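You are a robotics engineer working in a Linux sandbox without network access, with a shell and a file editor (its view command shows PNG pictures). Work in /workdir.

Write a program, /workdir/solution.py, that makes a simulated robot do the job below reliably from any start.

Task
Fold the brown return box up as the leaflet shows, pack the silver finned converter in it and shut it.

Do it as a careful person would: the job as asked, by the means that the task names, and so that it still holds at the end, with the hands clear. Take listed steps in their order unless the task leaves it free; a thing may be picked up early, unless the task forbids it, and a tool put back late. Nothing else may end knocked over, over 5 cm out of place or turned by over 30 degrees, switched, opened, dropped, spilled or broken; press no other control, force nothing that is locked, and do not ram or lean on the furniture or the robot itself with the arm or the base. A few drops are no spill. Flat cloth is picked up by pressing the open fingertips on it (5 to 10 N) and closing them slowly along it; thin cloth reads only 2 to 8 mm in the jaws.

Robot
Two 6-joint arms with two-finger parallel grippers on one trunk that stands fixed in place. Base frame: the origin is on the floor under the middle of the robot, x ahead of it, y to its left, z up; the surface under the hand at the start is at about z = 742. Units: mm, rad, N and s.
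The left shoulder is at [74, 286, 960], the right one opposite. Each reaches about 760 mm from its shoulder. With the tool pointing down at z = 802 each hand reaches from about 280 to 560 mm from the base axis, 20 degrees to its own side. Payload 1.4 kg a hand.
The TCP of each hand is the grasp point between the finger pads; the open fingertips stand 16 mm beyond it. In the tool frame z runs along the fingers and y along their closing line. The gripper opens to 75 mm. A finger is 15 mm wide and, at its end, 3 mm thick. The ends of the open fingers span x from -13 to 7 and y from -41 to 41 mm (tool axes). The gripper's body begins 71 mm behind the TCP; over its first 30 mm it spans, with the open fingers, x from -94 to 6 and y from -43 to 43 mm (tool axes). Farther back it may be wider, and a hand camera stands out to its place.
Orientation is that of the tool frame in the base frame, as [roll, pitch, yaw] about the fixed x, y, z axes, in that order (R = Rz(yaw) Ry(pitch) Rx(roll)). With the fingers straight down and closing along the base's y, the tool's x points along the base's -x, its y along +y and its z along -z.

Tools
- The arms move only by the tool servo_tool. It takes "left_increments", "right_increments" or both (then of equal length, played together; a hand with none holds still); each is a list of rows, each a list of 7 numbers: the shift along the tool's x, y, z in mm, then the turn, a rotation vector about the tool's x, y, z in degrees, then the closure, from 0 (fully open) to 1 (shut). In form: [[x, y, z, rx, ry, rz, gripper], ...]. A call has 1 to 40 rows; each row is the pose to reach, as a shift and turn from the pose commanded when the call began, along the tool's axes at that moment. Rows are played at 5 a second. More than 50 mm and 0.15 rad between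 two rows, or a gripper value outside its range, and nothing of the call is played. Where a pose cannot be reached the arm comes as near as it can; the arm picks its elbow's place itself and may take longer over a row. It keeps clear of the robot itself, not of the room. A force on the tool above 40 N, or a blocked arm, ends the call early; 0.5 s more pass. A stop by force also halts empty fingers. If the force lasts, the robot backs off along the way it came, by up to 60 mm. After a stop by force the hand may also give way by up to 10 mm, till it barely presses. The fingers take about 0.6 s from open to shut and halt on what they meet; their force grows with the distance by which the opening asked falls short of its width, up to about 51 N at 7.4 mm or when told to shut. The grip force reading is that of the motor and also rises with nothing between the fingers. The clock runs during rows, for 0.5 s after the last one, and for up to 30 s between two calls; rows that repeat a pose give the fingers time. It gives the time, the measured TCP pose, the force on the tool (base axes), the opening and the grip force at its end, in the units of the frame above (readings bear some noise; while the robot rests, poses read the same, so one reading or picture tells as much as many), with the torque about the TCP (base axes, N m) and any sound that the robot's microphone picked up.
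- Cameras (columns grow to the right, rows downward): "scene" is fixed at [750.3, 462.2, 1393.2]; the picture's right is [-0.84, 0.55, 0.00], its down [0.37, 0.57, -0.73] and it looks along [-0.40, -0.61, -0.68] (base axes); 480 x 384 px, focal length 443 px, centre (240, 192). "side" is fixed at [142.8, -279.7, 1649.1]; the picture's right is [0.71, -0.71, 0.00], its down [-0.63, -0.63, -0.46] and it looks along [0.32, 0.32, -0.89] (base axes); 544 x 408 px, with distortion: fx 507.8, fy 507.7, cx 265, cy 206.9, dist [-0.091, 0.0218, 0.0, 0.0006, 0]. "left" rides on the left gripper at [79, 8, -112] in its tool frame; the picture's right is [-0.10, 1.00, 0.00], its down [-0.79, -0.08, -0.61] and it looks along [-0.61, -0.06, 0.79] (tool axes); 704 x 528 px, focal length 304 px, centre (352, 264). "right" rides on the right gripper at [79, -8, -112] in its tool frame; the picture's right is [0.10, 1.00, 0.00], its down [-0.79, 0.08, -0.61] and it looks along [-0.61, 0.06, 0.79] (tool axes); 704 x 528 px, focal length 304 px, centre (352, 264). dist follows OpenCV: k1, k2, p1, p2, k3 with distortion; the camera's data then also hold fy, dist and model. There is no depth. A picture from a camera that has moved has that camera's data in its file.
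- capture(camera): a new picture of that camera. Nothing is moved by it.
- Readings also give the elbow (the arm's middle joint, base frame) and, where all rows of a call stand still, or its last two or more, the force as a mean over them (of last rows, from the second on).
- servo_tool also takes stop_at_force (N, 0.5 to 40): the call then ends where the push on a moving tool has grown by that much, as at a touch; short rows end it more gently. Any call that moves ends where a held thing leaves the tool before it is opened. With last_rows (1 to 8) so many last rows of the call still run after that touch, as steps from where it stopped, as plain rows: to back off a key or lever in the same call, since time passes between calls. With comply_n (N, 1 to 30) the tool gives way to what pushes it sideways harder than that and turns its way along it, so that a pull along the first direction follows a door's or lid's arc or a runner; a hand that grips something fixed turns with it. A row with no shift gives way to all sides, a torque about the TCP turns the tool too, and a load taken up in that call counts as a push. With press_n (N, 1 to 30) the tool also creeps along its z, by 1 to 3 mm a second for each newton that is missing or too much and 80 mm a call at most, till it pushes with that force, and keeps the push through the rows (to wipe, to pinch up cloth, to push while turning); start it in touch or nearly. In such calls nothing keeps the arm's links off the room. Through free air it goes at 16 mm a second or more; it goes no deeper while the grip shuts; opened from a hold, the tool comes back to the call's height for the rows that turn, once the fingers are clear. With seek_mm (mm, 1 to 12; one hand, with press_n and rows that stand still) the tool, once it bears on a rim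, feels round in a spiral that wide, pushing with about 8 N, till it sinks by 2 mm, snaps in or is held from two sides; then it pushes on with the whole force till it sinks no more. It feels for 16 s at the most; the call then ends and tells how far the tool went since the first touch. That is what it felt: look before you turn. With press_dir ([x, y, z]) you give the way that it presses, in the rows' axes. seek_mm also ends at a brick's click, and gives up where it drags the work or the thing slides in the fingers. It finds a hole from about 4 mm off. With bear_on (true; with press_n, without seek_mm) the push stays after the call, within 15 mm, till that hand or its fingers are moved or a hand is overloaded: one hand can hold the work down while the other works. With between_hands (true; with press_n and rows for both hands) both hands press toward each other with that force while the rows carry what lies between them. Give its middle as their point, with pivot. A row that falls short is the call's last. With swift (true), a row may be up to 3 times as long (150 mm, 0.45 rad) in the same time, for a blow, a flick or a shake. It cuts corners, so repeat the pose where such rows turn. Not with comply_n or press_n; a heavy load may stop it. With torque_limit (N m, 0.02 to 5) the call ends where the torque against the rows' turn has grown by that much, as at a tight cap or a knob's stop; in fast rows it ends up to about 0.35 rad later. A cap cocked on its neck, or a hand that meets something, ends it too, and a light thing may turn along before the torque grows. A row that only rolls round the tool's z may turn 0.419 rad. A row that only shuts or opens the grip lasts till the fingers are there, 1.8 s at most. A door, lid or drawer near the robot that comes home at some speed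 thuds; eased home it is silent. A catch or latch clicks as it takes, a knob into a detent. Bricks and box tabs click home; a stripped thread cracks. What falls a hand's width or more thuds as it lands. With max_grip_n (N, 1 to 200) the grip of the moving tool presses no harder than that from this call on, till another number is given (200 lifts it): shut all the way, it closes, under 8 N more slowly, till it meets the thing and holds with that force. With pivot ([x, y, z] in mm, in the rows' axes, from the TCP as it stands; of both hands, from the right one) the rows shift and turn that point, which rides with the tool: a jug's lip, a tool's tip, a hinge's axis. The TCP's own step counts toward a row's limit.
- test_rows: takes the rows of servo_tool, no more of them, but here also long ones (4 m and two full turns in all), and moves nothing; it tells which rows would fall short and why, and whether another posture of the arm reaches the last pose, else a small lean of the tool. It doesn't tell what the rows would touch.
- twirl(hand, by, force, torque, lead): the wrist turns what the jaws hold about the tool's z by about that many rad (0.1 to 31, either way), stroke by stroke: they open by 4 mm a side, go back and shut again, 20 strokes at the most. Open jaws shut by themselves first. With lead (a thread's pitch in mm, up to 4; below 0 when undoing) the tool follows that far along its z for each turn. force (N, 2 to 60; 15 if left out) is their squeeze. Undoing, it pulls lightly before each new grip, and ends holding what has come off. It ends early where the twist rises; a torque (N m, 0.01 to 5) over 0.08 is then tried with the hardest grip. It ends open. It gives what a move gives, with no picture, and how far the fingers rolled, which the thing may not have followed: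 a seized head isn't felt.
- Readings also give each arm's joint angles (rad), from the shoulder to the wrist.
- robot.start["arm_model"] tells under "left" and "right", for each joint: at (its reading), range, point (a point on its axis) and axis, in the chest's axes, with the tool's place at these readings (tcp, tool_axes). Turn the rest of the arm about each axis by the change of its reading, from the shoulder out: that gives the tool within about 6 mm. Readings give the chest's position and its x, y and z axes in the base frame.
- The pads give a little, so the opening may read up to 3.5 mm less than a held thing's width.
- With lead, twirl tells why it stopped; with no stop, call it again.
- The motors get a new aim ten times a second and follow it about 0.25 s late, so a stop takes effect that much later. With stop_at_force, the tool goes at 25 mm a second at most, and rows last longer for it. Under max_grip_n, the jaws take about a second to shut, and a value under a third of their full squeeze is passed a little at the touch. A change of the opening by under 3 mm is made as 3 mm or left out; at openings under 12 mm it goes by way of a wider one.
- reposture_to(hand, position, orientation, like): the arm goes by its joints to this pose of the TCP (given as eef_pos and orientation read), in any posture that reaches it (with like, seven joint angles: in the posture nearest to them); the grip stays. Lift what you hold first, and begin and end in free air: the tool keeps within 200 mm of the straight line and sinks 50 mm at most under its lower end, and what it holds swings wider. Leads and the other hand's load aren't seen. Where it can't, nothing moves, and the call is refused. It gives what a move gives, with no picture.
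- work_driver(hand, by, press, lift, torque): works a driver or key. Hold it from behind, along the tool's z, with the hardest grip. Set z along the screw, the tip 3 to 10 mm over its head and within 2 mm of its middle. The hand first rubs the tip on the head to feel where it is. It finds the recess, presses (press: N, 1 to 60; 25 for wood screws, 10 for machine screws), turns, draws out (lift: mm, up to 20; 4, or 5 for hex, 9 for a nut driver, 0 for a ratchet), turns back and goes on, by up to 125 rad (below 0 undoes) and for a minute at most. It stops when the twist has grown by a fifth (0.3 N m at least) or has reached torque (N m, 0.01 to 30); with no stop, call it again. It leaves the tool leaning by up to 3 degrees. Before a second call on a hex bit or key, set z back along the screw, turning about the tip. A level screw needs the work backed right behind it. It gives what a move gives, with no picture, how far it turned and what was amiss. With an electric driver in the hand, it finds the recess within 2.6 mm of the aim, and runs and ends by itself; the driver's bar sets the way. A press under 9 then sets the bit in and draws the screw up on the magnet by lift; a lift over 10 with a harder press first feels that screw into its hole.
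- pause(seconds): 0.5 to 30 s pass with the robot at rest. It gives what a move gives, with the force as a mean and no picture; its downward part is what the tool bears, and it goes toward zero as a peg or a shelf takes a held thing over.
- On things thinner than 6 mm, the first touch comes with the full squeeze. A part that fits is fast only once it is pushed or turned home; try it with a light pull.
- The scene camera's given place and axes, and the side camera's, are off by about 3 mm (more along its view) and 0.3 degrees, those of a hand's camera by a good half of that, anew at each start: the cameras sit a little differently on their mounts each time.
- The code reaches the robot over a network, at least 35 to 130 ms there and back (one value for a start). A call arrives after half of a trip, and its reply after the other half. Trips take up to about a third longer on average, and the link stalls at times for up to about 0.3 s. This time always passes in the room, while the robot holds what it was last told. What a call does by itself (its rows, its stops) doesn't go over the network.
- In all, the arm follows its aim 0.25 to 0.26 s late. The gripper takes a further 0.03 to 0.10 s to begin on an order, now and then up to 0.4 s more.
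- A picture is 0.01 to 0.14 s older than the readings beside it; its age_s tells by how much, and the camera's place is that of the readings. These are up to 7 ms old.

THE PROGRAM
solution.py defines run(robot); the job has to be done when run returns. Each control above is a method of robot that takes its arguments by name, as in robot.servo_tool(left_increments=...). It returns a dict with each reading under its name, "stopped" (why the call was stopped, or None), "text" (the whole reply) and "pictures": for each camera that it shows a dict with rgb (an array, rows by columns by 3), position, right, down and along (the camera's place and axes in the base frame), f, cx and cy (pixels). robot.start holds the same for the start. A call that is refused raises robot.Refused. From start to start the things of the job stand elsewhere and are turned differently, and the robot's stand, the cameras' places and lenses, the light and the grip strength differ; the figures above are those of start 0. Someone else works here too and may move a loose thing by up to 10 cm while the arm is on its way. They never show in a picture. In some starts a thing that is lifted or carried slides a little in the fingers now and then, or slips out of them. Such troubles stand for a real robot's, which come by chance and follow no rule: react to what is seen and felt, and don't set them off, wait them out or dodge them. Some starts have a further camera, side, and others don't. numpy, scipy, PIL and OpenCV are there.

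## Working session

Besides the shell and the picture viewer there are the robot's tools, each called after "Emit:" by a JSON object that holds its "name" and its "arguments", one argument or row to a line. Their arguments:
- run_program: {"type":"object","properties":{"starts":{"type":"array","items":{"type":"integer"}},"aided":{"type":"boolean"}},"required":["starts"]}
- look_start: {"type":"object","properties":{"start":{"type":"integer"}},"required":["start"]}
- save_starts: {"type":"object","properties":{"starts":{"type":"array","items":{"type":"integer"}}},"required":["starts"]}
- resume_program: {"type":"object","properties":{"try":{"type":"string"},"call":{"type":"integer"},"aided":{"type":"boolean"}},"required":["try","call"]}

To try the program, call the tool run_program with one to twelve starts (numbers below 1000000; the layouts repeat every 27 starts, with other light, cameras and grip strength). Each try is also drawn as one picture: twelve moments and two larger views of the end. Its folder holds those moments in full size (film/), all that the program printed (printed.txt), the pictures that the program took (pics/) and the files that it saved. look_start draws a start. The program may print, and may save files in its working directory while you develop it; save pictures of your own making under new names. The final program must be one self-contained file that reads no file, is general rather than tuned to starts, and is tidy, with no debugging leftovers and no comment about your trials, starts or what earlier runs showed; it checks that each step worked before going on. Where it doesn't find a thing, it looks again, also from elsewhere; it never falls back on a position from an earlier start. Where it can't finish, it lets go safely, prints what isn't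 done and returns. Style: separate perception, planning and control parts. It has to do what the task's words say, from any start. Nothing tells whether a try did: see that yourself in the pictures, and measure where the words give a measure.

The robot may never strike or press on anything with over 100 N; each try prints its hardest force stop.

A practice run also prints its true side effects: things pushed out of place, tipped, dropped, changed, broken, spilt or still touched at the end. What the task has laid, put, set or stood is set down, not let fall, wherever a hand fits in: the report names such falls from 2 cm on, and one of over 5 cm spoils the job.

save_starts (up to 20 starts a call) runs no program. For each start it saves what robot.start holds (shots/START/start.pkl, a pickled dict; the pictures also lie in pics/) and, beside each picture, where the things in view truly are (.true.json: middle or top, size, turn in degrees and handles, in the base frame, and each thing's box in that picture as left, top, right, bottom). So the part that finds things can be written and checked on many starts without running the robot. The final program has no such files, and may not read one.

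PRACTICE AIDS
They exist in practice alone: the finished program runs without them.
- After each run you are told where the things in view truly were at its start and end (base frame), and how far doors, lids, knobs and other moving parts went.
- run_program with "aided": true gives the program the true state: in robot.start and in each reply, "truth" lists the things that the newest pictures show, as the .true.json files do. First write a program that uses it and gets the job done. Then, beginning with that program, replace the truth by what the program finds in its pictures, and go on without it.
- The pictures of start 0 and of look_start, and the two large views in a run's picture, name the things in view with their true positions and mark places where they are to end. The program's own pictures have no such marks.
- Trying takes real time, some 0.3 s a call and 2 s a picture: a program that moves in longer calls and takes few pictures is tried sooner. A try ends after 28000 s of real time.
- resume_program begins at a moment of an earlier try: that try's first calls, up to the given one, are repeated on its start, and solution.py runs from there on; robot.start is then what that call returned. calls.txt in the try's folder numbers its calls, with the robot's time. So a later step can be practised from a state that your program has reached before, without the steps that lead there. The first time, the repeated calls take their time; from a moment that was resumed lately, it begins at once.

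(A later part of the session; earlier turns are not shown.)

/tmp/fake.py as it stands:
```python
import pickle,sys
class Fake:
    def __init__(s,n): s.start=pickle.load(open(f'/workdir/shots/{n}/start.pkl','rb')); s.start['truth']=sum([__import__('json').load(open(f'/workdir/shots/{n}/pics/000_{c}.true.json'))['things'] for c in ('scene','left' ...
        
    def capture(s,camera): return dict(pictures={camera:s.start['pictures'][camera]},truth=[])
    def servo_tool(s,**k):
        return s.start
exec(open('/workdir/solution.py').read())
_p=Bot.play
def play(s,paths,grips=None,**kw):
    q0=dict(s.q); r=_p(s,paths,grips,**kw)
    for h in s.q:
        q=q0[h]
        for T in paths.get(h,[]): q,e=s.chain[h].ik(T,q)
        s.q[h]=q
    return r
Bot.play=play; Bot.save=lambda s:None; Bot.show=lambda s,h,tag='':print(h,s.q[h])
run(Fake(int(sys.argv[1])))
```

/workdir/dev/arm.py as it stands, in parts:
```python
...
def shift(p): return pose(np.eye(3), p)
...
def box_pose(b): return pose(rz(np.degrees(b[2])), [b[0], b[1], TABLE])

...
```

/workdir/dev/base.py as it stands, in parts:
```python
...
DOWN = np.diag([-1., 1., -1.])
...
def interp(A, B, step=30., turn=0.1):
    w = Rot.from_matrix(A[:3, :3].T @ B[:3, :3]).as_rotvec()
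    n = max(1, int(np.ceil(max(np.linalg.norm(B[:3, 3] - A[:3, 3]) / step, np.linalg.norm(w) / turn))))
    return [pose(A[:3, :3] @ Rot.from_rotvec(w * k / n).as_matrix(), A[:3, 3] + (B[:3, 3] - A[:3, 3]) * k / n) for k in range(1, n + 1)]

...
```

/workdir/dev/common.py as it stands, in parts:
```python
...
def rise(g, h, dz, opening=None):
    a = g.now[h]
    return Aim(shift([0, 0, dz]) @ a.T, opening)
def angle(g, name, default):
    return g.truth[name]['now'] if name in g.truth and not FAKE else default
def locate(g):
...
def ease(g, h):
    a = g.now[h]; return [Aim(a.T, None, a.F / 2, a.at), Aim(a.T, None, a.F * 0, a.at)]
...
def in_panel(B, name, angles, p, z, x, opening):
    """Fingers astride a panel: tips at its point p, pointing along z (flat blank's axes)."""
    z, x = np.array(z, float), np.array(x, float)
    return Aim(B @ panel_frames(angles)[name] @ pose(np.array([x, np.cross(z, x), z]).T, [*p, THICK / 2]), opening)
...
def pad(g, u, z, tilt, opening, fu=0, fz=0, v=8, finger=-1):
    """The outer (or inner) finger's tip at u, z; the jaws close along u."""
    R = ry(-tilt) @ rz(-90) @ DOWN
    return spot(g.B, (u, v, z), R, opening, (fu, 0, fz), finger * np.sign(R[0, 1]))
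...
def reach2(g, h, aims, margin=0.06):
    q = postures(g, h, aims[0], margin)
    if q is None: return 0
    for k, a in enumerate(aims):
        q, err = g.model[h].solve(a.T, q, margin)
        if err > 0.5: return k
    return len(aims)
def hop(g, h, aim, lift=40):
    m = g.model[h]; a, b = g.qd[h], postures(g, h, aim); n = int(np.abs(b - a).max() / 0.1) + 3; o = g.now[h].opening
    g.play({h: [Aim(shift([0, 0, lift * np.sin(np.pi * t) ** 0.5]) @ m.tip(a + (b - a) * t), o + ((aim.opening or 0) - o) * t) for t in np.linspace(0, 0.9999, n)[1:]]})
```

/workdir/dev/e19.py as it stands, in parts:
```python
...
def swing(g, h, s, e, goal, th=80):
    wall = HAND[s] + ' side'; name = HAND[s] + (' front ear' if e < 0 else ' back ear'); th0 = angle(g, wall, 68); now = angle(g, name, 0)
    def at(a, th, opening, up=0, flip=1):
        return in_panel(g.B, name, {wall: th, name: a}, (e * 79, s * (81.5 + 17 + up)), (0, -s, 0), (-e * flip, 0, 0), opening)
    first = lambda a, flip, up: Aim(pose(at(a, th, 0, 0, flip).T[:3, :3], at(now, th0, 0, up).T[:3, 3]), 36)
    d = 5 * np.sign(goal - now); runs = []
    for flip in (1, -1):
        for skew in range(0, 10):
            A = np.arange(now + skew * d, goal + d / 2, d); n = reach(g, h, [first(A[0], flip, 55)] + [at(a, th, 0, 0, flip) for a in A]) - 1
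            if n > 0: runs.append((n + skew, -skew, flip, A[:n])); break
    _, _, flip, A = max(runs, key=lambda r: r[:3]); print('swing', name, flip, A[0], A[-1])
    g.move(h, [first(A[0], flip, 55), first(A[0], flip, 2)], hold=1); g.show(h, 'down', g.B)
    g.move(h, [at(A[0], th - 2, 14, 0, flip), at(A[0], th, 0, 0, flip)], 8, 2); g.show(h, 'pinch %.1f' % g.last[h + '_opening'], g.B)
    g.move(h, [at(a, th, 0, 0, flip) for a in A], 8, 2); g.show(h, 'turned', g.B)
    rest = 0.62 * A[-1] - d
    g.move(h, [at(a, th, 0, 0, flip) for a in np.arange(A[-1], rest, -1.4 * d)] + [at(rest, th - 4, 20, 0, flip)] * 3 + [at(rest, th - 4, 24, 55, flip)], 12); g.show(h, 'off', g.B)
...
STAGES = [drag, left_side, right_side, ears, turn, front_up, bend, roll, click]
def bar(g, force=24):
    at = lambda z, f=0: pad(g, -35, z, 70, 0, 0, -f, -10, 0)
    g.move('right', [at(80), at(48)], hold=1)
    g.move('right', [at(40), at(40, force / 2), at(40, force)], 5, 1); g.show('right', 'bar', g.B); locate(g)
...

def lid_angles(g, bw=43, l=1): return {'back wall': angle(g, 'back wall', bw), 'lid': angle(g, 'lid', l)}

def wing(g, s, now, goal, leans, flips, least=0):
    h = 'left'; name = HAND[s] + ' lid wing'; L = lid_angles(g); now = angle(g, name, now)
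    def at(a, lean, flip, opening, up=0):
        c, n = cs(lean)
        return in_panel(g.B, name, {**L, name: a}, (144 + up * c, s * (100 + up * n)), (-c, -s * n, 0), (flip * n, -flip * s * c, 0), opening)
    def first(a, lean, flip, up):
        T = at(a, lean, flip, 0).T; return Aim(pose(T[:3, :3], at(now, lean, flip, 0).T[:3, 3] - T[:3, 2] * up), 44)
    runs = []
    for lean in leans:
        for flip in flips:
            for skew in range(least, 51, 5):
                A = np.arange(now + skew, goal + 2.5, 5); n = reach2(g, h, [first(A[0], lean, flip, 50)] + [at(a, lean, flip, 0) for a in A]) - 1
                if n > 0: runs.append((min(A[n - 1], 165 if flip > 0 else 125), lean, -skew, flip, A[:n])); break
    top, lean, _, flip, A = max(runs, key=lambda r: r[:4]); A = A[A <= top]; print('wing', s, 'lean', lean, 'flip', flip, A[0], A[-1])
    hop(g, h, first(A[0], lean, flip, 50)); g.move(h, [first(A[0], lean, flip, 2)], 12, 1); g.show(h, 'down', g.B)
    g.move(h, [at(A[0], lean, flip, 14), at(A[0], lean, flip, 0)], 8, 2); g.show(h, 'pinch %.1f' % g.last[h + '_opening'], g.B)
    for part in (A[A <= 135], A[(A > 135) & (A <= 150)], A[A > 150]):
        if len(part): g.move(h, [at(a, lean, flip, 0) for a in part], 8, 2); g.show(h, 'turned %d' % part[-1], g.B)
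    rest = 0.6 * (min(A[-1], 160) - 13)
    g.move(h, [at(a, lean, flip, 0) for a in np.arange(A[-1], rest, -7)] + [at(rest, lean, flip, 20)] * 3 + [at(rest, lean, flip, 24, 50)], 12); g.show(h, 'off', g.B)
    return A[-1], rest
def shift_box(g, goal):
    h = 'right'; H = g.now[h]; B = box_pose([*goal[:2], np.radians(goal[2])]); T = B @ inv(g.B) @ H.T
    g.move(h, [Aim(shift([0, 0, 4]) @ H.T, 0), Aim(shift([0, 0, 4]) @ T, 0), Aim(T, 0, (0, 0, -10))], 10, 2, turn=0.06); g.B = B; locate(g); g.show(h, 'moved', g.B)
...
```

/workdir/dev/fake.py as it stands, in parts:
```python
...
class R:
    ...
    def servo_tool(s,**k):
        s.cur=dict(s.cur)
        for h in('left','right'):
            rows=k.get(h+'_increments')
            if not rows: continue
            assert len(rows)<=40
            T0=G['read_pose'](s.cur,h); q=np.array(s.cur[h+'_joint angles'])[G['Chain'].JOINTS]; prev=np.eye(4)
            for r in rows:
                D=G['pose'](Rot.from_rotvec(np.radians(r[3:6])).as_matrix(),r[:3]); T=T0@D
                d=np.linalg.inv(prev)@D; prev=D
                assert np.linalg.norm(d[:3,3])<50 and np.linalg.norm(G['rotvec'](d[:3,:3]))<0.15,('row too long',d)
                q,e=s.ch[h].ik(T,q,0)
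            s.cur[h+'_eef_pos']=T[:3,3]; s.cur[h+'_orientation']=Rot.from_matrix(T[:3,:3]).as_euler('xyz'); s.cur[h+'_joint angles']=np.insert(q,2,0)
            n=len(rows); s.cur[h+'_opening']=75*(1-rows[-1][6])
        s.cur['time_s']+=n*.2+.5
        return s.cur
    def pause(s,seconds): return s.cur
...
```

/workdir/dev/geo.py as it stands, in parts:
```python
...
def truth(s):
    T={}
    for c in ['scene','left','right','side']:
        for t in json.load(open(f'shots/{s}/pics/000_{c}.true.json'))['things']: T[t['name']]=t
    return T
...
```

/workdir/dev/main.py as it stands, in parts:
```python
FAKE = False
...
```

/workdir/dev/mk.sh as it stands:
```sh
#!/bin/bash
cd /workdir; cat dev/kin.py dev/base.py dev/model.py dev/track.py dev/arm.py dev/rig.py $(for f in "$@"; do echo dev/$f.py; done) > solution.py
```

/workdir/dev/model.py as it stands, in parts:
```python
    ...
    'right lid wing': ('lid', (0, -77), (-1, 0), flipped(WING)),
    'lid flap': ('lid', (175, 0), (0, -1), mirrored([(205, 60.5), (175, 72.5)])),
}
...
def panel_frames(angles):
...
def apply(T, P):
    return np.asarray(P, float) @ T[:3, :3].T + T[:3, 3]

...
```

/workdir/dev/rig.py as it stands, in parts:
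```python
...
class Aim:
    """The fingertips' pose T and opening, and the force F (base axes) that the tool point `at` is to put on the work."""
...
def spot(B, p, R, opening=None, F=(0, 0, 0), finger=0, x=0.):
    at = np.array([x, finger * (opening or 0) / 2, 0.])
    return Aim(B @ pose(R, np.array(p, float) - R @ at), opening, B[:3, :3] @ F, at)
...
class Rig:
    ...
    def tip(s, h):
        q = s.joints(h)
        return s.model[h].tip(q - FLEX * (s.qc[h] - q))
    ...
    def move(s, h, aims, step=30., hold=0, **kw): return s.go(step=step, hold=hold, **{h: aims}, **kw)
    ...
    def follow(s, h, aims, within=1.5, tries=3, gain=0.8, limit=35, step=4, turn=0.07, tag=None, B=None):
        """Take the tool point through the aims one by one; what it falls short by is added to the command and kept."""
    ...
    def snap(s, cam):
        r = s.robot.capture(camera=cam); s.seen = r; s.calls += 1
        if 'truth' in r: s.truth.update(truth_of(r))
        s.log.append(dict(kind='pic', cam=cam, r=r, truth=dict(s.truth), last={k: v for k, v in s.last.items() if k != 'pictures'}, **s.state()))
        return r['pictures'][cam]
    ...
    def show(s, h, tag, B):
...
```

View /workdir/runs/056_start1/film.png

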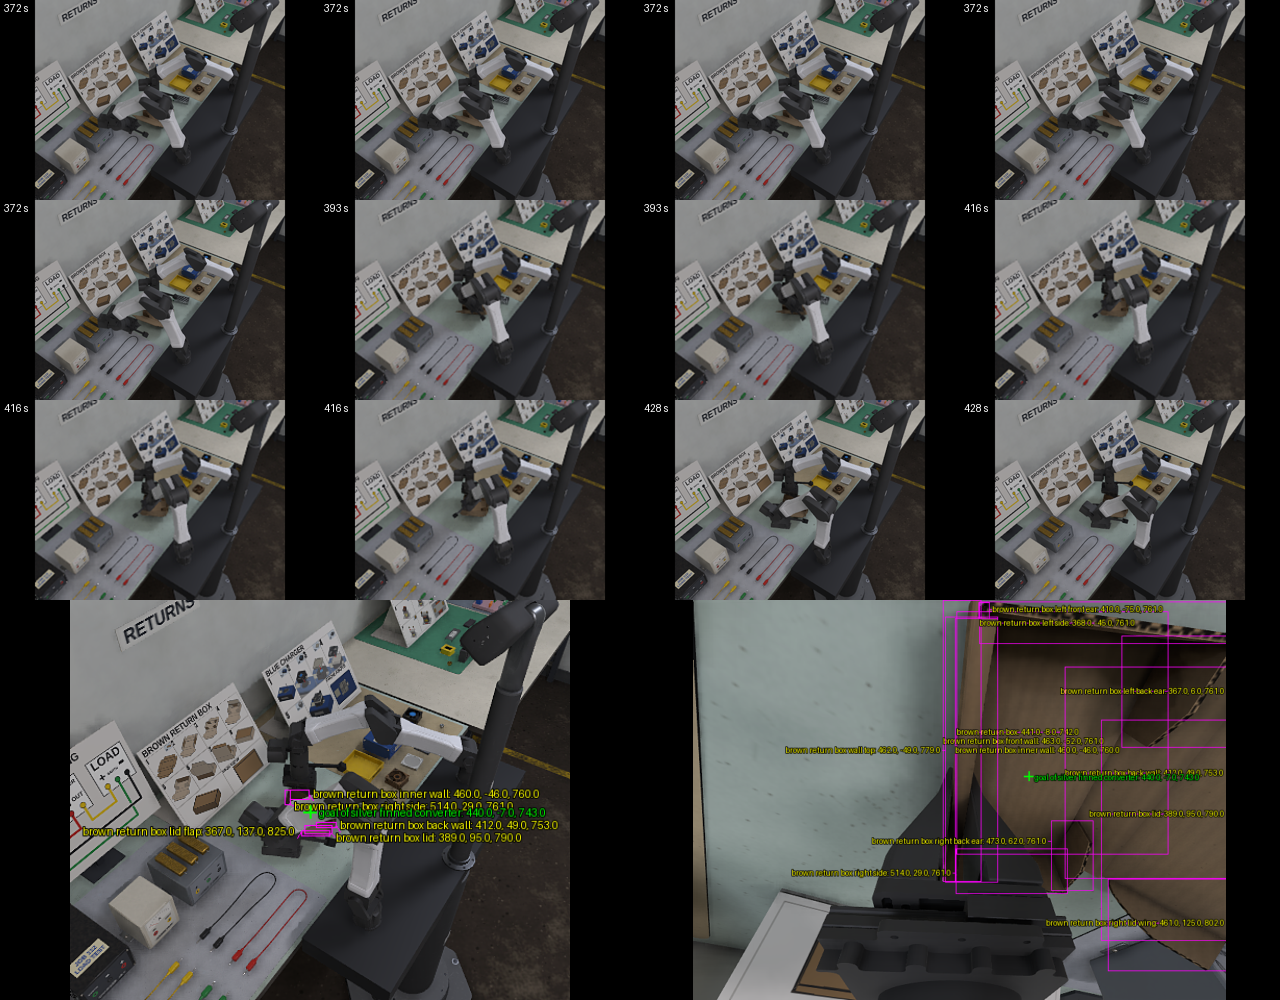

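View /workdir/start0/pics/000_scene.png

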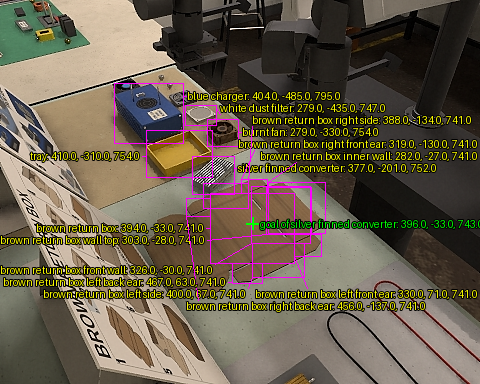

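```bash
cd /workdir; cat > dev/e20.py <<'EOF'
START, FROM = 1, ('056_start1', 'wings')
def unclamp(g):
    at = lambda z, o: pad(g, -45.7, z, 0, o, 0, 0, 0, 0)
    g.move('right', [at(14, 0)], 10, 1); g.move('right', [at(14, 30)] * 3 + [at(80, 30)], 12, 1, options=dict(max_grip_n=200)); locate(g)
def flap(g, top=140, v=40):
    shift_box(g, (390, 50, 82)); unclamp(g); bar(g); h = 'left'; e0 = angle(g, 'back wall', 36)
    def at(a, opening, up=0, e=None):
        e = np.interp(a, [0, 40, 100], [e0, e0 - 2, 8]) if e is None else e
        return in_panel(g.B, 'lid flap', {'back wall': e, 'lid flap': a}, (188 + up, v), (-1, 0, 0), (0, 1, 0), opening)
    A = np.arange(0, top + 1, 5); n = reach2(g, h, [at(0, 36, 45)] + [at(a, 0) for a in A]) - 1; A = A[:n]; print('flap to', A[-1])
    hop(g, h, at(0, 36, 45)); g.move(h, at(0, 36, 1), 12, 1); g.show(h, 'down', g.B)
    g.move(h, [at(0, 14), at(0, 0)], 8, 2); g.show(h, 'pinch %.1f' % g.last[h + '_opening'], g.B)
    for part in (A[A <= 60], A[(A > 60) & (A <= 110)], A[A > 110]):
        if len(part): g.move(h, [at(a, 0) for a in part], 8, 2); g.show(h, 'turned %d' % part[-1], g.B)
    rest = 0.6 * (A[-1] - 15)
    g.move(h, [at(a, 0) for a in np.arange(A[-1], rest, -7)] + [at(rest, 0, e=28)] + [at(rest, 20, e=28)] * 3 + [at(rest, 24, 45, e=28)], 12); g.show(h, 'off', g.B)
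    hop(g, h, pad(g, 215, 150, -45, 75, 0, 0, 0, 0)); g.snap('left'); g.snap('scene')
def pack(g):
    h = 'right'; g.move(h, ease(g, h) + [rise(g, h, 50)], 10, 1); locate(g)
    t = g.truth.get('silver finned converter', dict(centre=(328, -130), yaw=19)); C = box_pose([*t['centre'][:2], np.radians(t['yaw'])])
    at = lambda z, o: spot(C, (0, 0, z), DOWN, o)
    hop(g, h, at(70, 75)); g.move(h, at(8, 75), 12, 1); g.show(h, 'down', C)
    g.move(h, at(8, 0), 12, 6, options=dict(max_grip_n=30)); g.show(h, 'grip %.1f' % g.last[h + '_opening'], C)
    put = lambda z, o, f=0: pad(g, 1.7, z, 0, o, 0, f, 0, 0)
    g.move(h, [at(75, 0)], 12, 1); g.show(h, 'lifted', C); g.move(h, put(75, 0), 20, 1); g.follow(h, [put(55, 0)], tag='over', B=g.B)
    g.move(h, [Aim(shift(g.bias[h] * [1, 1, 0]) @ put(11, 0).T, 0, (0, 0, -3))], 6, 2); g.show(h, 'set', g.B); print(g.truth.get('silver finned converter'))
    T = g.now[h].T; g.bias[h] *= 0
    g.move(h, [Aim(T, 57)] * 4 + [Aim(shift([0, 0, 70]) @ T, 57)], 10, 1, options=dict(max_grip_n=200)); g.show(h, 'off', g.B); g.snap(h); print(g.truth.get('silver finned converter'))
STAGES += [flap, pack]
EOF
dev/mk.sh cal common e19 e20 main; time python3 dev/fake.py 1 2>&1 | sed -n '/== wings/,$p'
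```

```text
== wings call 169 t=436
moved r -57.9 4.8 -16.7 F -0.0 -0.0 0.0 || 
bar r -92.2 38.1 -75.8 F 0.0 0.0 -0.0 || 
flap to 140
down l 162.3 40.0 83.8 F 0.0 0.0 0.0 || 
pinch 0.0 l 161.5 40.0 83.2 F -0.0 -0.0 -0.0 || 
turned 60 l 163.9 40.0 68.4 F 0.0 0.0 0.0 || 
turned 110 l 167.7 40.0 30.5 F -0.0 0.0 0.0 || 
turned 140 l 162.8 40.0 25.9 F -0.0 0.0 0.0 || 
off l 147.2 40.0 117.2 F -0.0 0.0 0.0 || 
Traceback (most recent call last):
  File "/workdir/dev/fake.py", line 29, in <module>
    G['run'](R(int(sys.argv[1])))
    ~~~~~~~~^^^^^^^^^^^^^^^^^^^^^
  File "<string>", line 872, in run
  File "<string>", line 845, in flap
  File "<string>", line 670, in hop
TypeError: unsupported operand type(s) for -: 'NoneType' and 'float'
real	0m20.423s
user	0m20.314s
sys	0m0.156s
```

```bash
cd /workdir; sed -i "s/hop(g, h, pad(g, 215, 150, -45, 75, 0, 0, 0, 0)); g.snap('left'); g.snap('scene')/hop(g, h, Aim(park(g, 1, 150).T, 75)); g.snap('left'); g.snap('scene')/" dev/e20.py
dev/mk.sh cal common e19 e20 main; time python3 dev/fake.py 1 2>&1 | sed -n '/== wings/,$p' | tail -22
```

```text
== wings call 169 t=436
moved r -57.9 4.8 -16.7 F -0.0 -0.0 0.0 || 
bar r -92.2 38.1 -75.8 F 0.0 0.0 -0.0 || 
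flap to 140
down l 162.3 40.0 83.8 F 0.0 0.0 0.0 || 
pinch 0.0 l 161.5 40.0 83.2 F -0.0 -0.0 -0.0 || 
turned 60 l 163.9 40.0 68.4 F 0.0 0.0 0.0 || 
turned 110 l 167.7 40.0 30.5 F -0.0 0.0 0.0 || 
turned 140 l 162.8 40.0 25.9 F -0.0 0.0 0.0 || 
off l 147.2 40.0 117.2 F -0.0 0.0 0.0 || 
== flap call 184 t=471
down r -0.0 -0.0 8.0 F -0.0 -0.0 0.0 || 
grip 0.0 r -0.0 -0.0 8.0 F -0.0 -0.0 0.0 || 
lifted r -0.0 0.0 75.0 F -0.0 -0.0 0.0 || 
over k0 o0 r 1.7 -0.0 55.0 F -0.0 0.0 0.0 || 
set r -2.2 1.3 0.1 F -0.0 0.0 0.0 || 
None
off r 1.7 0.0 81.0 F -0.0 0.0 0.0 || 
None
== pack call 194 t=493
real	0m18.839s
user	0m18.897s
sys	0m0.119s
```

Emit:
{"name": "resume_program", "arguments": {
  "try": "056_start1",
  "call": 157,
  "aided": true
}}

```text
start 1: the program ran to its end; ended at 491 s after 27 calls; force stops 0; side effects: none; picture: runs/057_start1/film.png
truly, at the start (base frame, mm): brown return box middle [386.0, 92.0, 741.0], turned -77.0 degrees; silver finned converter middle [328.0, -132.0, 752.0], turned 17.0 degrees; brown return box inside top [387.0, 93.0, 743.0], turned -77.0 degrees; brown return box left side middle [364.0, 191.0, 741.0], turned to 0.0 degrees (shut 90.0, open 0.0); brown return box left front ear middle [296.0, 175.0, 741.0], turned to -0.0 degrees (shut 90.0, open 0.0); brown return box right front ear middle [340.0, -21.0, 741.0], turned to -0.0 degrees (shut 90.0, open 0.0); brown return box left back ear middle [430.0, 205.0, 741.0], turned to 0.0 degrees (shut 90.0, open 0.0); brown return box front wall middle [319.0, 77.0, 741.0], turned to -0.0 degrees (shut 90.0, open 0.0); brown return box wall top middle [297.0, 73.0, 741.0], turned to -0.0 degrees (shut 90.0, open 0.0); brown return box back wall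 middle [452.0, 107.0, 741.0], turned to 0.0 degrees (shut 90.0, open 0.0); brown return box inner wall middle [276.0, 68.0, 741.0], turned to 0.0 degrees (shut 90.0, open 0.0); brown return box right side middle [408.0, -6.0, 741.0], turned to 0.0 degrees (shut 90.0, open 0.0); brown return box left lid wing middle [497.0, 209.0, 741.0], turned to 0.0 degrees (shut 90.0, open 0.0); brown return box lid middle [514.0, 121.0, 741.0], turned to 0.0 degrees (shut 90.0, open 0.0); burnt fan middle [279.0, -280.0, 754.0], turned -96.0 degrees; tray middle [410.0, -260.0, 754.0], turned -90.0 degrees
truly, at the end (base frame, mm): brown return box middle [396.0, 42.0, 741.0], turned -8.0 degrees; silver finned converter middle [325.0, -132.0, 752.0], turned 12.0 degrees; brown return box inside top [396.0, 44.0, 743.0], turned -8.0 degrees; brown return box wall top middle [389.0, -3.0, 779.0], turned to 94.3 degrees (shut 90.0, open 0.0); brown return box inner wall middle [390.0, 1.0, 760.0], turned to 84.6 degrees (shut 90.0, open 0.0); brown return box front wall middle [389.0, -7.0, 761.0], turned to 89.2 degrees (shut 90.0, open 0.0); brown return box left front ear middle [332.0, 5.0, 761.0], turned to 89.5 degrees (shut 90.0, open 0.0); brown return box left back ear middle [342.0, 96.0, 760.0], turned to 87.7 degrees (shut 90.0, open 0.0); brown return box right back ear middle [461.0, 82.0, 760.0], turned to 84.2 degrees (shut 90.0, open 0.0); brown return box left side middle [315.0, 53.0, 761.0], turned to 89.7 degrees (shut 90.0, open 0.0); brown return box back wall middle [404.0, 109.0, 748.0], turned to 21.2 degrees (shut 90.0, open 0.0); brown return box right side middle [476.0, 32.0, 761.0], turned to 89.7 degrees (shut 90.0, open 0.0); brown return box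 lid middle [412.0, 167.0, 771.0], turned to -0.9 degrees (shut 90.0, open 0.0); brown return box left lid wing middle [334.0, 175.0, 784.0], turned to 83.9 degrees (shut 90.0, open 0.0); brown return box right lid wing middle [489.0, 155.0, 784.0], turned to 84.1 degrees (shut 90.0, open 0.0); brown return box lid flap middle [417.0, 207.0, 801.0], turned to 73.6 degrees (shut 90.0, open 0.0)
truly, parts that move: brown return box left side turns from 90 (shut) to 0 (open) degrees: 0 at the start, 0 to 89.7 on the way, 89.7 at the end; brown return box left front ear turns from 90 (shut) to 0 (open) degrees: -0 at the start, -0 to 90.5 on the way, 89.5 at the end; brown return box right front ear turns from 90 (shut) to 0 (open) degrees: -0 at the start, -0 to -0 on the way, -0 at the end; brown return box left back ear turns from 90 (shut) to 0 (open) degrees: 0 at the start, 0 to 87.8 on the way, 87.7 at the end; brown return box front wall turns from 90 (shut) to 0 (open) degrees: -0 at the start, -0 to 90.3 on the way, 89.2 at the end; brown return box wall top turns from 90 (shut) to 0 (open) degrees: -0 at the start, -0 to 94.3 on the way, 94.3 at the end; brown return box back wall turns from 90 (shut) to 0 (open) degrees: 0 at the start, 0 to 42.5 on the way, 21.2 at the end; brown return box inner wall turns from 90 (shut) to 0 (open) degrees: 0 at the start, 0 to 86.5 on the way, 84.6 at the end
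moved r -44.5 -0.0 12.5 F 0.3 0.3 -9.7 |ls=90 rs=90 lfe=90 rfe=90 lbe=88 rbe=84 llw=84 rlw=84 fw=90 bw=36 wt=94 iw=86 lf=-1| 395 42 83 0
bar r -33.9 -6.1 40.1 F -1.6 -0.0 -22.5 |lfe=90 iw=85| 396 42 83 0
flap to 140
down l 166.0 41.0 84.7 F -1.6 -0.2 -0.9 || 
pinch 2.0 l 165.4 41.0 84.5 F -1.8 -0.2 -1.3 |lf=0| 
turned 60 l 162.8 38.6 74.4 F 0.3 0.1 -3.5 |bw=25 l=2 lf=57| 396 43 82 0
turned 110 l 165.9 39.9 32.7 F 0.7 -0.3 0.1 |bw=7 l=1 lf=109| 
turned 140 l 159.3 39.3 26.4 F 1.1 -0.4 -0.1 |lf=139| 
off l 148.5 41.8 113.1 F -0.5 -0.3 2.3 |bw=21 l=-1 lf=74| 
== flap call 172 t=466
down r 0.9 0.1 11.1 F -0.1 -0.1 -1.2 |lfe=90| 396 42 82 0
grip 49.8 r -0.4 -0.7 9.3 F 0.0 -0.0 -0.1 || 
  slipped
lifted r 0.4 0.2 72.4 F -0.0 0.1 1.0 || 
over k1 o0 r 1.9 0.2 54.0 F 0.4 0.0 -2.3 || 
set r 0.2 0.8 6.4 F 0.0 0.2 -1.9 || 
{'name': 'silver finned converter', 'centre': [325.0, -132.0, 752.0], 'size': [102.0, 50.0, 24.0], 'yaw': 12.0, 'tilt': 0, 'foot_top_z': [740.0, 764.0]}
off r -0.4 2.2 73.7 F -0.2 -0.1 2.4 || 
{'name': 'silver finned converter', 'centre': [325.0, -132.0, 752.0], 'size': [102.0, 50.0, 24.0], 'yaw': 12.0, 'tilt': 0, 'foot_top_z': [740.0, 764.0]}
== pack call 184 t=491
```

```bash
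cd /workdir; python3 - <<'EOF'
import pickle
L=pickle.load(open('runs/057_start1/log.pkl','rb'))['log']
for e in L[-14:]:
    if e['kind']=='move':
        r=e['r']; print(r['time_s'], r['right_eef_pos'], r['right_opening'], r['right_gripper_force'], r['right_force'], r['stopped'], [ (t['centre'],t['yaw'],t['tilt']) for t in r.get('truth',[]) if 'converter' in t['name']])
EOF
tail -14 runs/057_start1/calls.txt | cut -c1-220
```

```text
468.3 [402.6, 0.2, 826.6] 0.0 40.9 [0.6, 0.4, -1.1] None [([328.0, -130.0, 752.0], 19.0, 0)]
472.1 [332.9, -129.0, 830.4] 74.8 0.0 [2.8, 1.3, 0.4] None [([328.0, -130.0, 752.0], 19.0, 0)]
474.1 [330.3, -130.5, 766.7] 74.8 0.1 [0.3, -0.2, 0.7] None [([328.0, -130.0, 752.0], 19.0, 0)]
477.0 [329.4, -131.6, 765.0] 49.8 26.6 [0.0, 1.2, 0.7] None [([329.0, -131.0, 752.0], 18.0, 0)]
479.6 [330.2, -132.1, 828.0] 15.1 0.1 [-0.5, -0.5, 0.3] stopped in row 6 (right hand): the held thing left the tool; the commanded pose is now the measured one [([325.0, -132.0, 752.0], 12.0, 0)]
480.5 [330.3, -130.9, 829.0] 0.0 29.7 [0.9, -0.6, -0.7] None [([325.0, -132.0, 752.0], 12.0, 0)]
483.3 [398.4, 46.9, 836.9] 0.0 28.9 [-1.9, -3.3, 0.5] None [([325.0, -132.0, 752.0], 12.0, 0)]
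484.9 [397.5, 46.8, 816.0] 0.0 28.9 [-0.5, 0.6, 1.9] None [([325.0, -132.0, 752.0], 12.0, 0)]
485.8 [396.1, 45.9, 810.0] 0.0 29.0 [1.2, 0.5, 0.3] None [([325.0, -132.0, 752.0], 12.0, 0)]
488.2 [395.0, 44.7, 761.9] 0.0 29.1 [-0.1, 0.1, 0.2] None [([325.0, -132.0, 752.0], 12.0, 0)]
491.2 [394.1, 43.8, 830.5] 57.4 0.1 [-0.2, 0.0, -1.3] None [([325.0, -132.0, 752.0], 12.0, 0)]
171 465.7 s capture
172 465.8 s capture
173 468.3 s servo_tool
174 472.1 s servo_tool
175 474.1 s servo_tool
176 477.0 s servo_tool
177 479.6 s servo_tool
178 480.5 s servo_tool
179 483.3 s servo_tool
180 484.9 s servo_tool
181 485.8 s servo_tool
182 488.2 s servo_tool
183 491.2 s servo_tool
184 491.2 s capture
```

View /workdir/runs/057_start1/film.png

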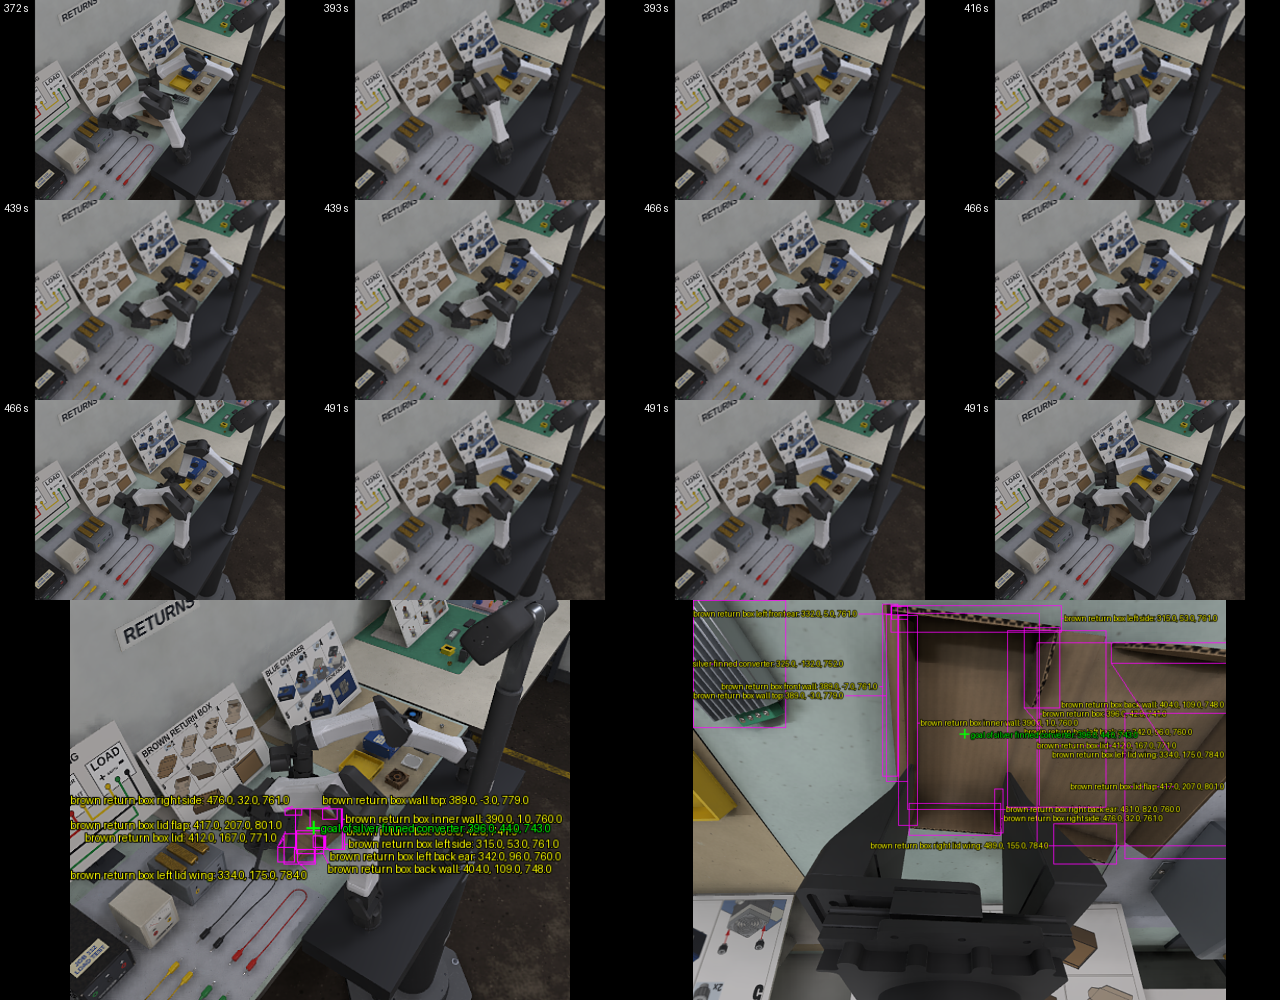

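```bash
cd /workdir; python3 - <<'EOF'
s=open('dev/e20.py').read()
s=s.replace("('056_start1', 'wings')","('057_start1', 'flap')")
i=s.index("def pack(g):")
s=s[:i]+'''def pack(g):
    h = 'right'; g.move(h, ease(g, h) + [rise(g, h, 50)], 10, 1); locate(g)
    for k in range(3):
        t = g.truth.get('silver finned converter', dict(centre=(328, -130), yaw=19)); C = box_pose([*t['centre'][:2], np.radians(t['yaw'])])
        at = lambda z, o: spot(C, (0, 0, z), DOWN, o)
        if k: g.move(h, at(70, 75), 12, 1)
        else: hop(g, h, at(70, 75))
        g.move(h, at(3, 75), 12, 1); g.show(h, 'down', C)
        g.move(h, at(3, 0), 12, 5, options=dict(max_grip_n=200)); g.show(h, 'grip %.1f %.0f' % (g.last[h + '_opening'], g.last[h + '_gripper_force']), C)
        for z in (12, 30, 56):
            g.move(h, [at(z, 0)], 8, 1); g.show(h, 'lifted %.1f' % g.last[h + '_opening'], C); print(g.truth.get('silver finned converter', {}).get('centre'))
        if FAKE or g.last[h + '_opening'] > 40: break
    put = lambda z, o, f=0: pad(g, 1.7, z, 0, o, 0, f, 0, 0)
    g.move(h, put(58, 0, 2), 20, 1); g.follow(h, [put(52, 0, 2)], tag='over', B=g.B)
    g.move(h, [Aim(shift(g.bias[h] * [1, 1, 0]) @ put(7, 0).T, 0, (0, 0, -3))], 6, 2); g.show(h, 'set', g.B); print(g.truth.get('silver finned converter'))
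    T = g.now[h].T; g.bias[h] *= 0
    g.move(h, [Aim(T, 57)] * 4 + [Aim(shift([0, 0, 70]) @ T, 57)], 10, 1); g.show(h, 'off', g.B); g.snap(h); print(g.truth.get('silver finned converter'))
def on_lid(g, bw, l, s, f, tilt=45, v=0):
    F = panel_frames({'back wall': bw, 'lid': l})['lid']; p = apply(F, (87 + s, 0, -2)); n = F[:3, 2] * f
    return pad(g, p[0], p[2], -tilt, 0, n[0], n[2], v, 0)
def over(g):
    g.move('right', pad(g, -45, 95, 30, 0, 0, 0, -10, 0)); bar(g, 20); h = 'left'
    hop(g, h, pad(g, 215, 80, -56, 0, 0, 0, 0, 0)); g.move(h, [pad(g, 205, 16, -56, 0, 0, 0, 0, 0), pad(g, 155, 15, -56, 0, 0, 0, 0, 0)], 12, 1); g.show(h, 'under', g.B)
    g.move(h, [on_lid(g, e, 0, np.interp(e, [20, 70], [68, 58]), 1.5, np.interp(e, [20, 70], [56, 45])) for e in range(15, 91, 5)], 10, 1); g.show(h, 'up', g.B)
    g.move(h, [on_lid(g, 90, l, 56, np.interp(l, [0, 12], [1.8, 3])) for l in range(0, 46, 5)], 6, 1); g.show(h, 'over', g.B); g.snap('left'); g.snap('right')
def tuck(g):
    L, R = 'left', 'right'; tip = lambda u, z, tilt, f=0: pad(g, u, z, tilt, 0, f, 0, 0, 0)
    g.move(R, ease(g, R) + [tip(-45, 55, 68), tip(-80, 55, 50), tip(-80, 52, 15)], 10, 1); g.show(R, 'ready', g.B); locate(g)
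    g.follow(L, [on_lid(g, 90, l, 56, 3) for l in (55, 63)], 1.5, 3, tag='lid', B=g.B)
    g.follow(R, [tip(-62, 49, 15)], 2, 2, tag='near', B=g.B)
    g.follow(R, [tip(-48, 46, 15, 1.5), tip(-36, 44, 22, 3)], 1.5, 3, tag='flap', B=g.B); g.snap('left'); g.snap('right')
    g.follow(L, [on_lid(g, 90, l, 56, 3.5) for l in (70, 77)], 1.5, 3, tag='lid', B=g.B); g.snap('left'); g.snap('right')
def shut(g):
    L, R = 'left', 'right'; g.bias[R] *= 0
    g.move(R, [pad(g, -60, 60, 30, 0, 0, 0, 0, 0), pad(g, -100, 90, 35, 0, 0, 0, 0, 0)], 8, 1); g.show(R, 'away', g.B)
    g.follow(L, [on_lid(g, 90, l, 56, f) for l, f in ((84, 5), (90, 8))], 1.5, 2, tag='lid', B=g.B); g.bias[L] *= 0
    g.move(L, on_lid(g, 90, 90, 56, 12), 4, 3); g.show(L, 'pressed', g.B)
    g.move(L, ease(g, L) + [rise(g, L, 60)], 5, 1); g.show(L, 'off', g.B); g.snap('left'); g.snap('right'); g.pause(5); g.show(L, 'later', g.B)
STAGES += [flap, pack, over, tuck, shut]
'''
open('dev/e20.py','w').write(s)
EOF
dev/mk.sh cal common e19 e20 main; time python3 dev/fake.py 1 2>&1 | sed -n '/== flap/,$p' | grep -E '!!|Error|=='
```

```text
== flap call 184 t=471
== pack call 198 t=495
== over call 207 t=513
== tuck call 228 t=533
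== shut call 238 t=546
real	0m19.506s
user	0m19.445s
sys	0m0.181s
```

Emit:
{"name": "resume_program", "arguments": {
  "try": "057_start1",
  "call": 172,
  "aided": true
}}

```text
start 1: the program crashed; ended at 502 s after 19 calls; force stops 1, the hardest at 40 N; side effects: pk box roll is still touched; picture: runs/058_start1/film.png
truly, at the start (base frame, mm): brown return box middle [386.0, 92.0, 741.0], turned -77.0 degrees; silver finned converter middle [328.0, -132.0, 752.0], turned 17.0 degrees; brown return box inside top [387.0, 93.0, 743.0], turned -77.0 degrees; brown return box left side middle [364.0, 191.0, 741.0], turned to 0.0 degrees (shut 90.0, open 0.0); brown return box left front ear middle [296.0, 175.0, 741.0], turned to -0.0 degrees (shut 90.0, open 0.0); brown return box right front ear middle [340.0, -21.0, 741.0], turned to -0.0 degrees (shut 90.0, open 0.0); brown return box left back ear middle [430.0, 205.0, 741.0], turned to 0.0 degrees (shut 90.0, open 0.0); brown return box front wall middle [319.0, 77.0, 741.0], turned to -0.0 degrees (shut 90.0, open 0.0); brown return box wall top middle [297.0, 73.0, 741.0], turned to -0.0 degrees (shut 90.0, open 0.0); brown return box back wall middle [452.0, 107.0, 741.0], turned to 0.0 degrees (shut 90.0, open 0.0); brown return box inner wall middle [276.0, 68.0, 741.0], turned to 0.0 degrees (shut 90.0, open 0.0); brown return box right side middle [408.0, -6.0, 741.0], turned to 0.0 degrees (shut 90.0, open 0.0); brown return box left lid wing middle [497.0, 209.0, 741.0], turned to 0.0 degrees (shut 90.0, open 0.0); brown return box lid middle [514.0, 121.0, 741.0], turned to 0.0 degrees (shut 90.0, open 0.0); burnt fan middle [279.0, -280.0, 754.0], turned -96.0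 degrees; tray middle [410.0, -260.0, 754.0], turned -90.0 degrees
truly, at the end (base frame, mm): brown return box middle [395.0, 42.0, 741.0], turned -8.0 degrees; silver finned converter middle [394.0, 40.0, 755.0], turned -8.0 degrees; brown return box inside top [395.0, 44.0, 743.0], turned -8.0 degrees; brown return box wall top middle [389.0, -3.0, 779.0], turned to 94.3 degrees (shut 90.0, open 0.0); brown return box front wall middle [389.0, -7.0, 761.0], turned to 89.2 degrees (shut 90.0, open 0.0); brown return box inner wall middle [390.0, 1.0, 760.0], turned to 84.6 degrees (shut 90.0, open 0.0); brown return box lid flap middle [417.0, 207.0, 800.0], turned to 73.6 degrees (shut 90.0, open 0.0); brown return box left front ear middle [332.0, 5.0, 760.0], turned to 89.5 degrees (shut 90.0, open 0.0); brown return box lid middle [412.0, 167.0, 771.0], turned to -0.9 degrees (shut 90.0, open 0.0); brown return box right side middle [476.0, 32.0, 761.0], turned to 89.7 degrees (shut 90.0, open 0.0); brown return box left side middle [314.0, 53.0, 761.0], turned to 89.7 degrees (shut 90.0, open 0.0); brown return box right lid wing middle [489.0, 154.0, 784.0], turned to 84.1 degrees (shut 90.0, open 0.0); brown return box right back ear middle [461.0, 82.0, 760.0], turned to 84.1 degrees (shut 90.0, open 0.0); brown return box left back ear middle [342.0, 96.0, 760.0], turned to 87.7 degrees (shut 90.0, open 0.0); brown return box back wall middle [404.0, 109.0, 748.0], turned to 21.2 degrees (shut 90.0, open 0.0); brown return box left lid wing middle [334.0, 175.0, 784.0], turned to 83.9 degrees (shut 90.0, open 0.0)
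truly, parts that move: brown return box left side turns from 90 (shut) to 0 (open) degrees: 0 at the start, 0 to 89.7 on the way, 89.7 at the end; brown return box left front ear turns from 90 (shut) to 0 (open) degrees: -0 at the start, -0 to 90.5 on the way, 89.5 at the end; brown return box right front ear turns from 90 (shut) to 0 (open) degrees: -0 at the start, -0 to -0 on the way, -0 at the end; brown return box left back ear turns from 90 (shut) to 0 (open) degrees: 0 at the start, 0 to 87.7 on the way, 87.7 at the end; brown return box front wall turns from 90 (shut) to 0 (open) degrees: -0 at the start, -0 to 90.3 on the way, 89.2 at the end; brown return box wall top turns from 90 (shut) to 0 (open) degrees: -0 at the start, -0 to 94.4 on the way, 94.3 at the end; brown return box back wall turns from 90 (shut) to 0 (open) degrees: 0 at the start, 0 to 35.7 on the way, 21.2 at the end; brown return box inner wall turns from 90 (shut) to 0 (open) degrees: 0 at the start, 0 to 86.5 on the way, 84.6 at the end
down r 0.6 0.0 6.1 F -0.0 -0.1 -1.6 |ls=90 rs=90 lfe=90 rfe=90 lbe=88 rbe=84 llw=84 rlw=84 fw=89 bw=21 wt=94 iw=85 lf=74| 395 42 82 0
grip 49.6 56 r 0.7 -0.1 5.6 F -0.0 -0.1 -1.1 || 
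lifted 49.6 r -3.0 -1.1 6.6 F 0.2 -0.0 3.5 || 
[326.0, -132.0, 753.0]
lifted 49.6 r -3.6 -0.7 24.0 F 0.3 -0.1 4.1 || 
[326.0, -132.0, 770.0]
lifted 49.6 r -3.0 -0.5 50.0 F 0.2 -0.1 4.0 || 
[326.0, -132.0, 797.0]
over k2 o50 r 1.3 0.3 49.6 F 0.3 0.3 0.7 || 
set r -1.5 2.5 8.7 F 0.5 0.2 -3.4 || 
{'name': 'silver finned converter', 'centre': [394.0, 40.0, 755.0], 'size': [102.0, 50.0, 24.0], 'yaw': -8.0, 'tilt': 1, 'foot_top_z': [743.0, 768.0]}
off r -0.5 2.6 68.0 F 0.1 0.1 2.5 || 
{'name': 'silver finned converter', 'centre': [394.0, 39.0, 755.0], 'size': [102.0, 50.0, 24.0], 'yaw': -8.0, 'tilt': 0, 'foot_top_z': [743.0, 767.0]}
== pack call 186 t=491
bar r -35.1 -7.0 41.1 F 0.1 -0.3 -19.6 || 
Traceback (most recent call last):
  File "solution.py", line 899, in run
    f(g); print('==', f.__name__, 'call', g.calls, 't=%.0f' % g.last['time_s'])
    ~^^^
  File "solution.py", line 868, in over
    hop(g, h, pad(g, 215, 80, -56, 0, 0, 0, 0, 0)); g.move(h, [pad(g, 205, 16, -56, 0, 0, 0, 0, 0), pad(g, 155, 15, -56, 0, 0, 0, 0, 0)], 12, 1); g.show(h, 'under', g.B)
                                                    ~~~~~~^^^^^^^^^^^^^^^^^^^^^^^^^^^^^^^^^^^^^^^^^^^^^^^^^^^^^^^^^^^^^^^^^^^^^^^^^^^^^^^^^^^^^^
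  File "solution.py", line 483, in move
    def move(s, h, aims, step=30., hold=0, **kw): return s.go(step=step, hold=hold, **{h: aims}, **kw)
                                                         ~~~~^^^^^^^^^^^^^^^^^^^^^^^^^^^^^^^^^^^^^^^^^
  File "solution.py", line 482, in go
    return s.play(paths, **options)
           ~~~~~~^^^^^^^^^^^^^^^^^^
  File "solution.py", line 461, in play
    if 'out of reach' in s.last['text'] or (s.last['stopped'] and 'stop_at_force' not in kw): raise RuntimeError('call cut short')
                                                                                              ^^^^^^^^^^^^^^^^^^^^^^^^^^^^^^^^^^^^
RuntimeError: call cut short
```

```bash
cd /workdir; python3 - <<'EOF'
import pickle
L=pickle.load(open('runs/058_start1/log.pkl','rb'))['log']
for e in L[-3:]:
    if e['kind']=='move':
        r=e['r']; print(r['time_s'], r['left_eef_pos'], r['left_force'], r['left_joint angles'], r['stopped'])
print(L[-1]['r']['text'])
EOF
```

```text
496.7 [346.6, 307.1, 903.0] [1.4, 0.4, 0.7] [-0.051, 0.091, 0.0, 2.021, 0.956, 1.288, -1.178] None
499.5 [423.3, 268.3, 833.0] [-8.6, -2.4, 1.7] [-0.216, 1.059, 0.0, 1.161, 1.452, 0.719, -0.595] None
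502.3 [435.0, 241.0, 822.4] [-6.9, -4.3, 0.5] [-0.178, 1.021, 0.0, 1.286, 1.234, 0.616, -0.454] stopped in row 12 (left hand): the force on the tool passed its limit at 40 N (the readings are from after the stop); the commanded pose is now the measured one
time_s: 502.3
left_eef_pos: [435.0, 241.0, 822.4]
left_orientation: [-2.133, -0.018, 3.063]
left_force: [-6.9, -4.3, 0.5]
left_ft_torque: [-0.04, -0.07, 0.05]
left_opening: 0.0
left_gripper_force: 0.0
left_joint angles: [-0.178, 1.021, 0.0, 1.286, 1.234, 0.616, -0.454]
left_elbow: [300.9, 343.0, 1097.9]
right_eef_pos: [397.1, -0.1, 783.0]
right_orientation: [1.925, 0.01, 3.014]
right_force: [1.6, 0.7, -1.0]
right_ft_torque: [0.09, -0.08, -0.01]
right_opening: 0.0
right_gripper_force: 42.7
right_joint angles: [0.37, 0.925, 0.0, 2.061, -0.759, 0.604, 0.995]
right_elbow: [274.9, -217.1, 1118.9]
left joints allow a turn about the tool's z of: [1.571, -2.618]
chest position: [0.1, -0.0, 960.1]
chest axes: [[1.0, -0.0001, 0.0], [0.0001, 1.0, 0.0], [0.0, 0.0, 1.0]]
stops so far: 1, the hardest at 40 N
stopped in row 12 (left hand): the force on the tool passed its limit at 40 N (the readings are from after the stop); the commanded pose is now the measured one
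```

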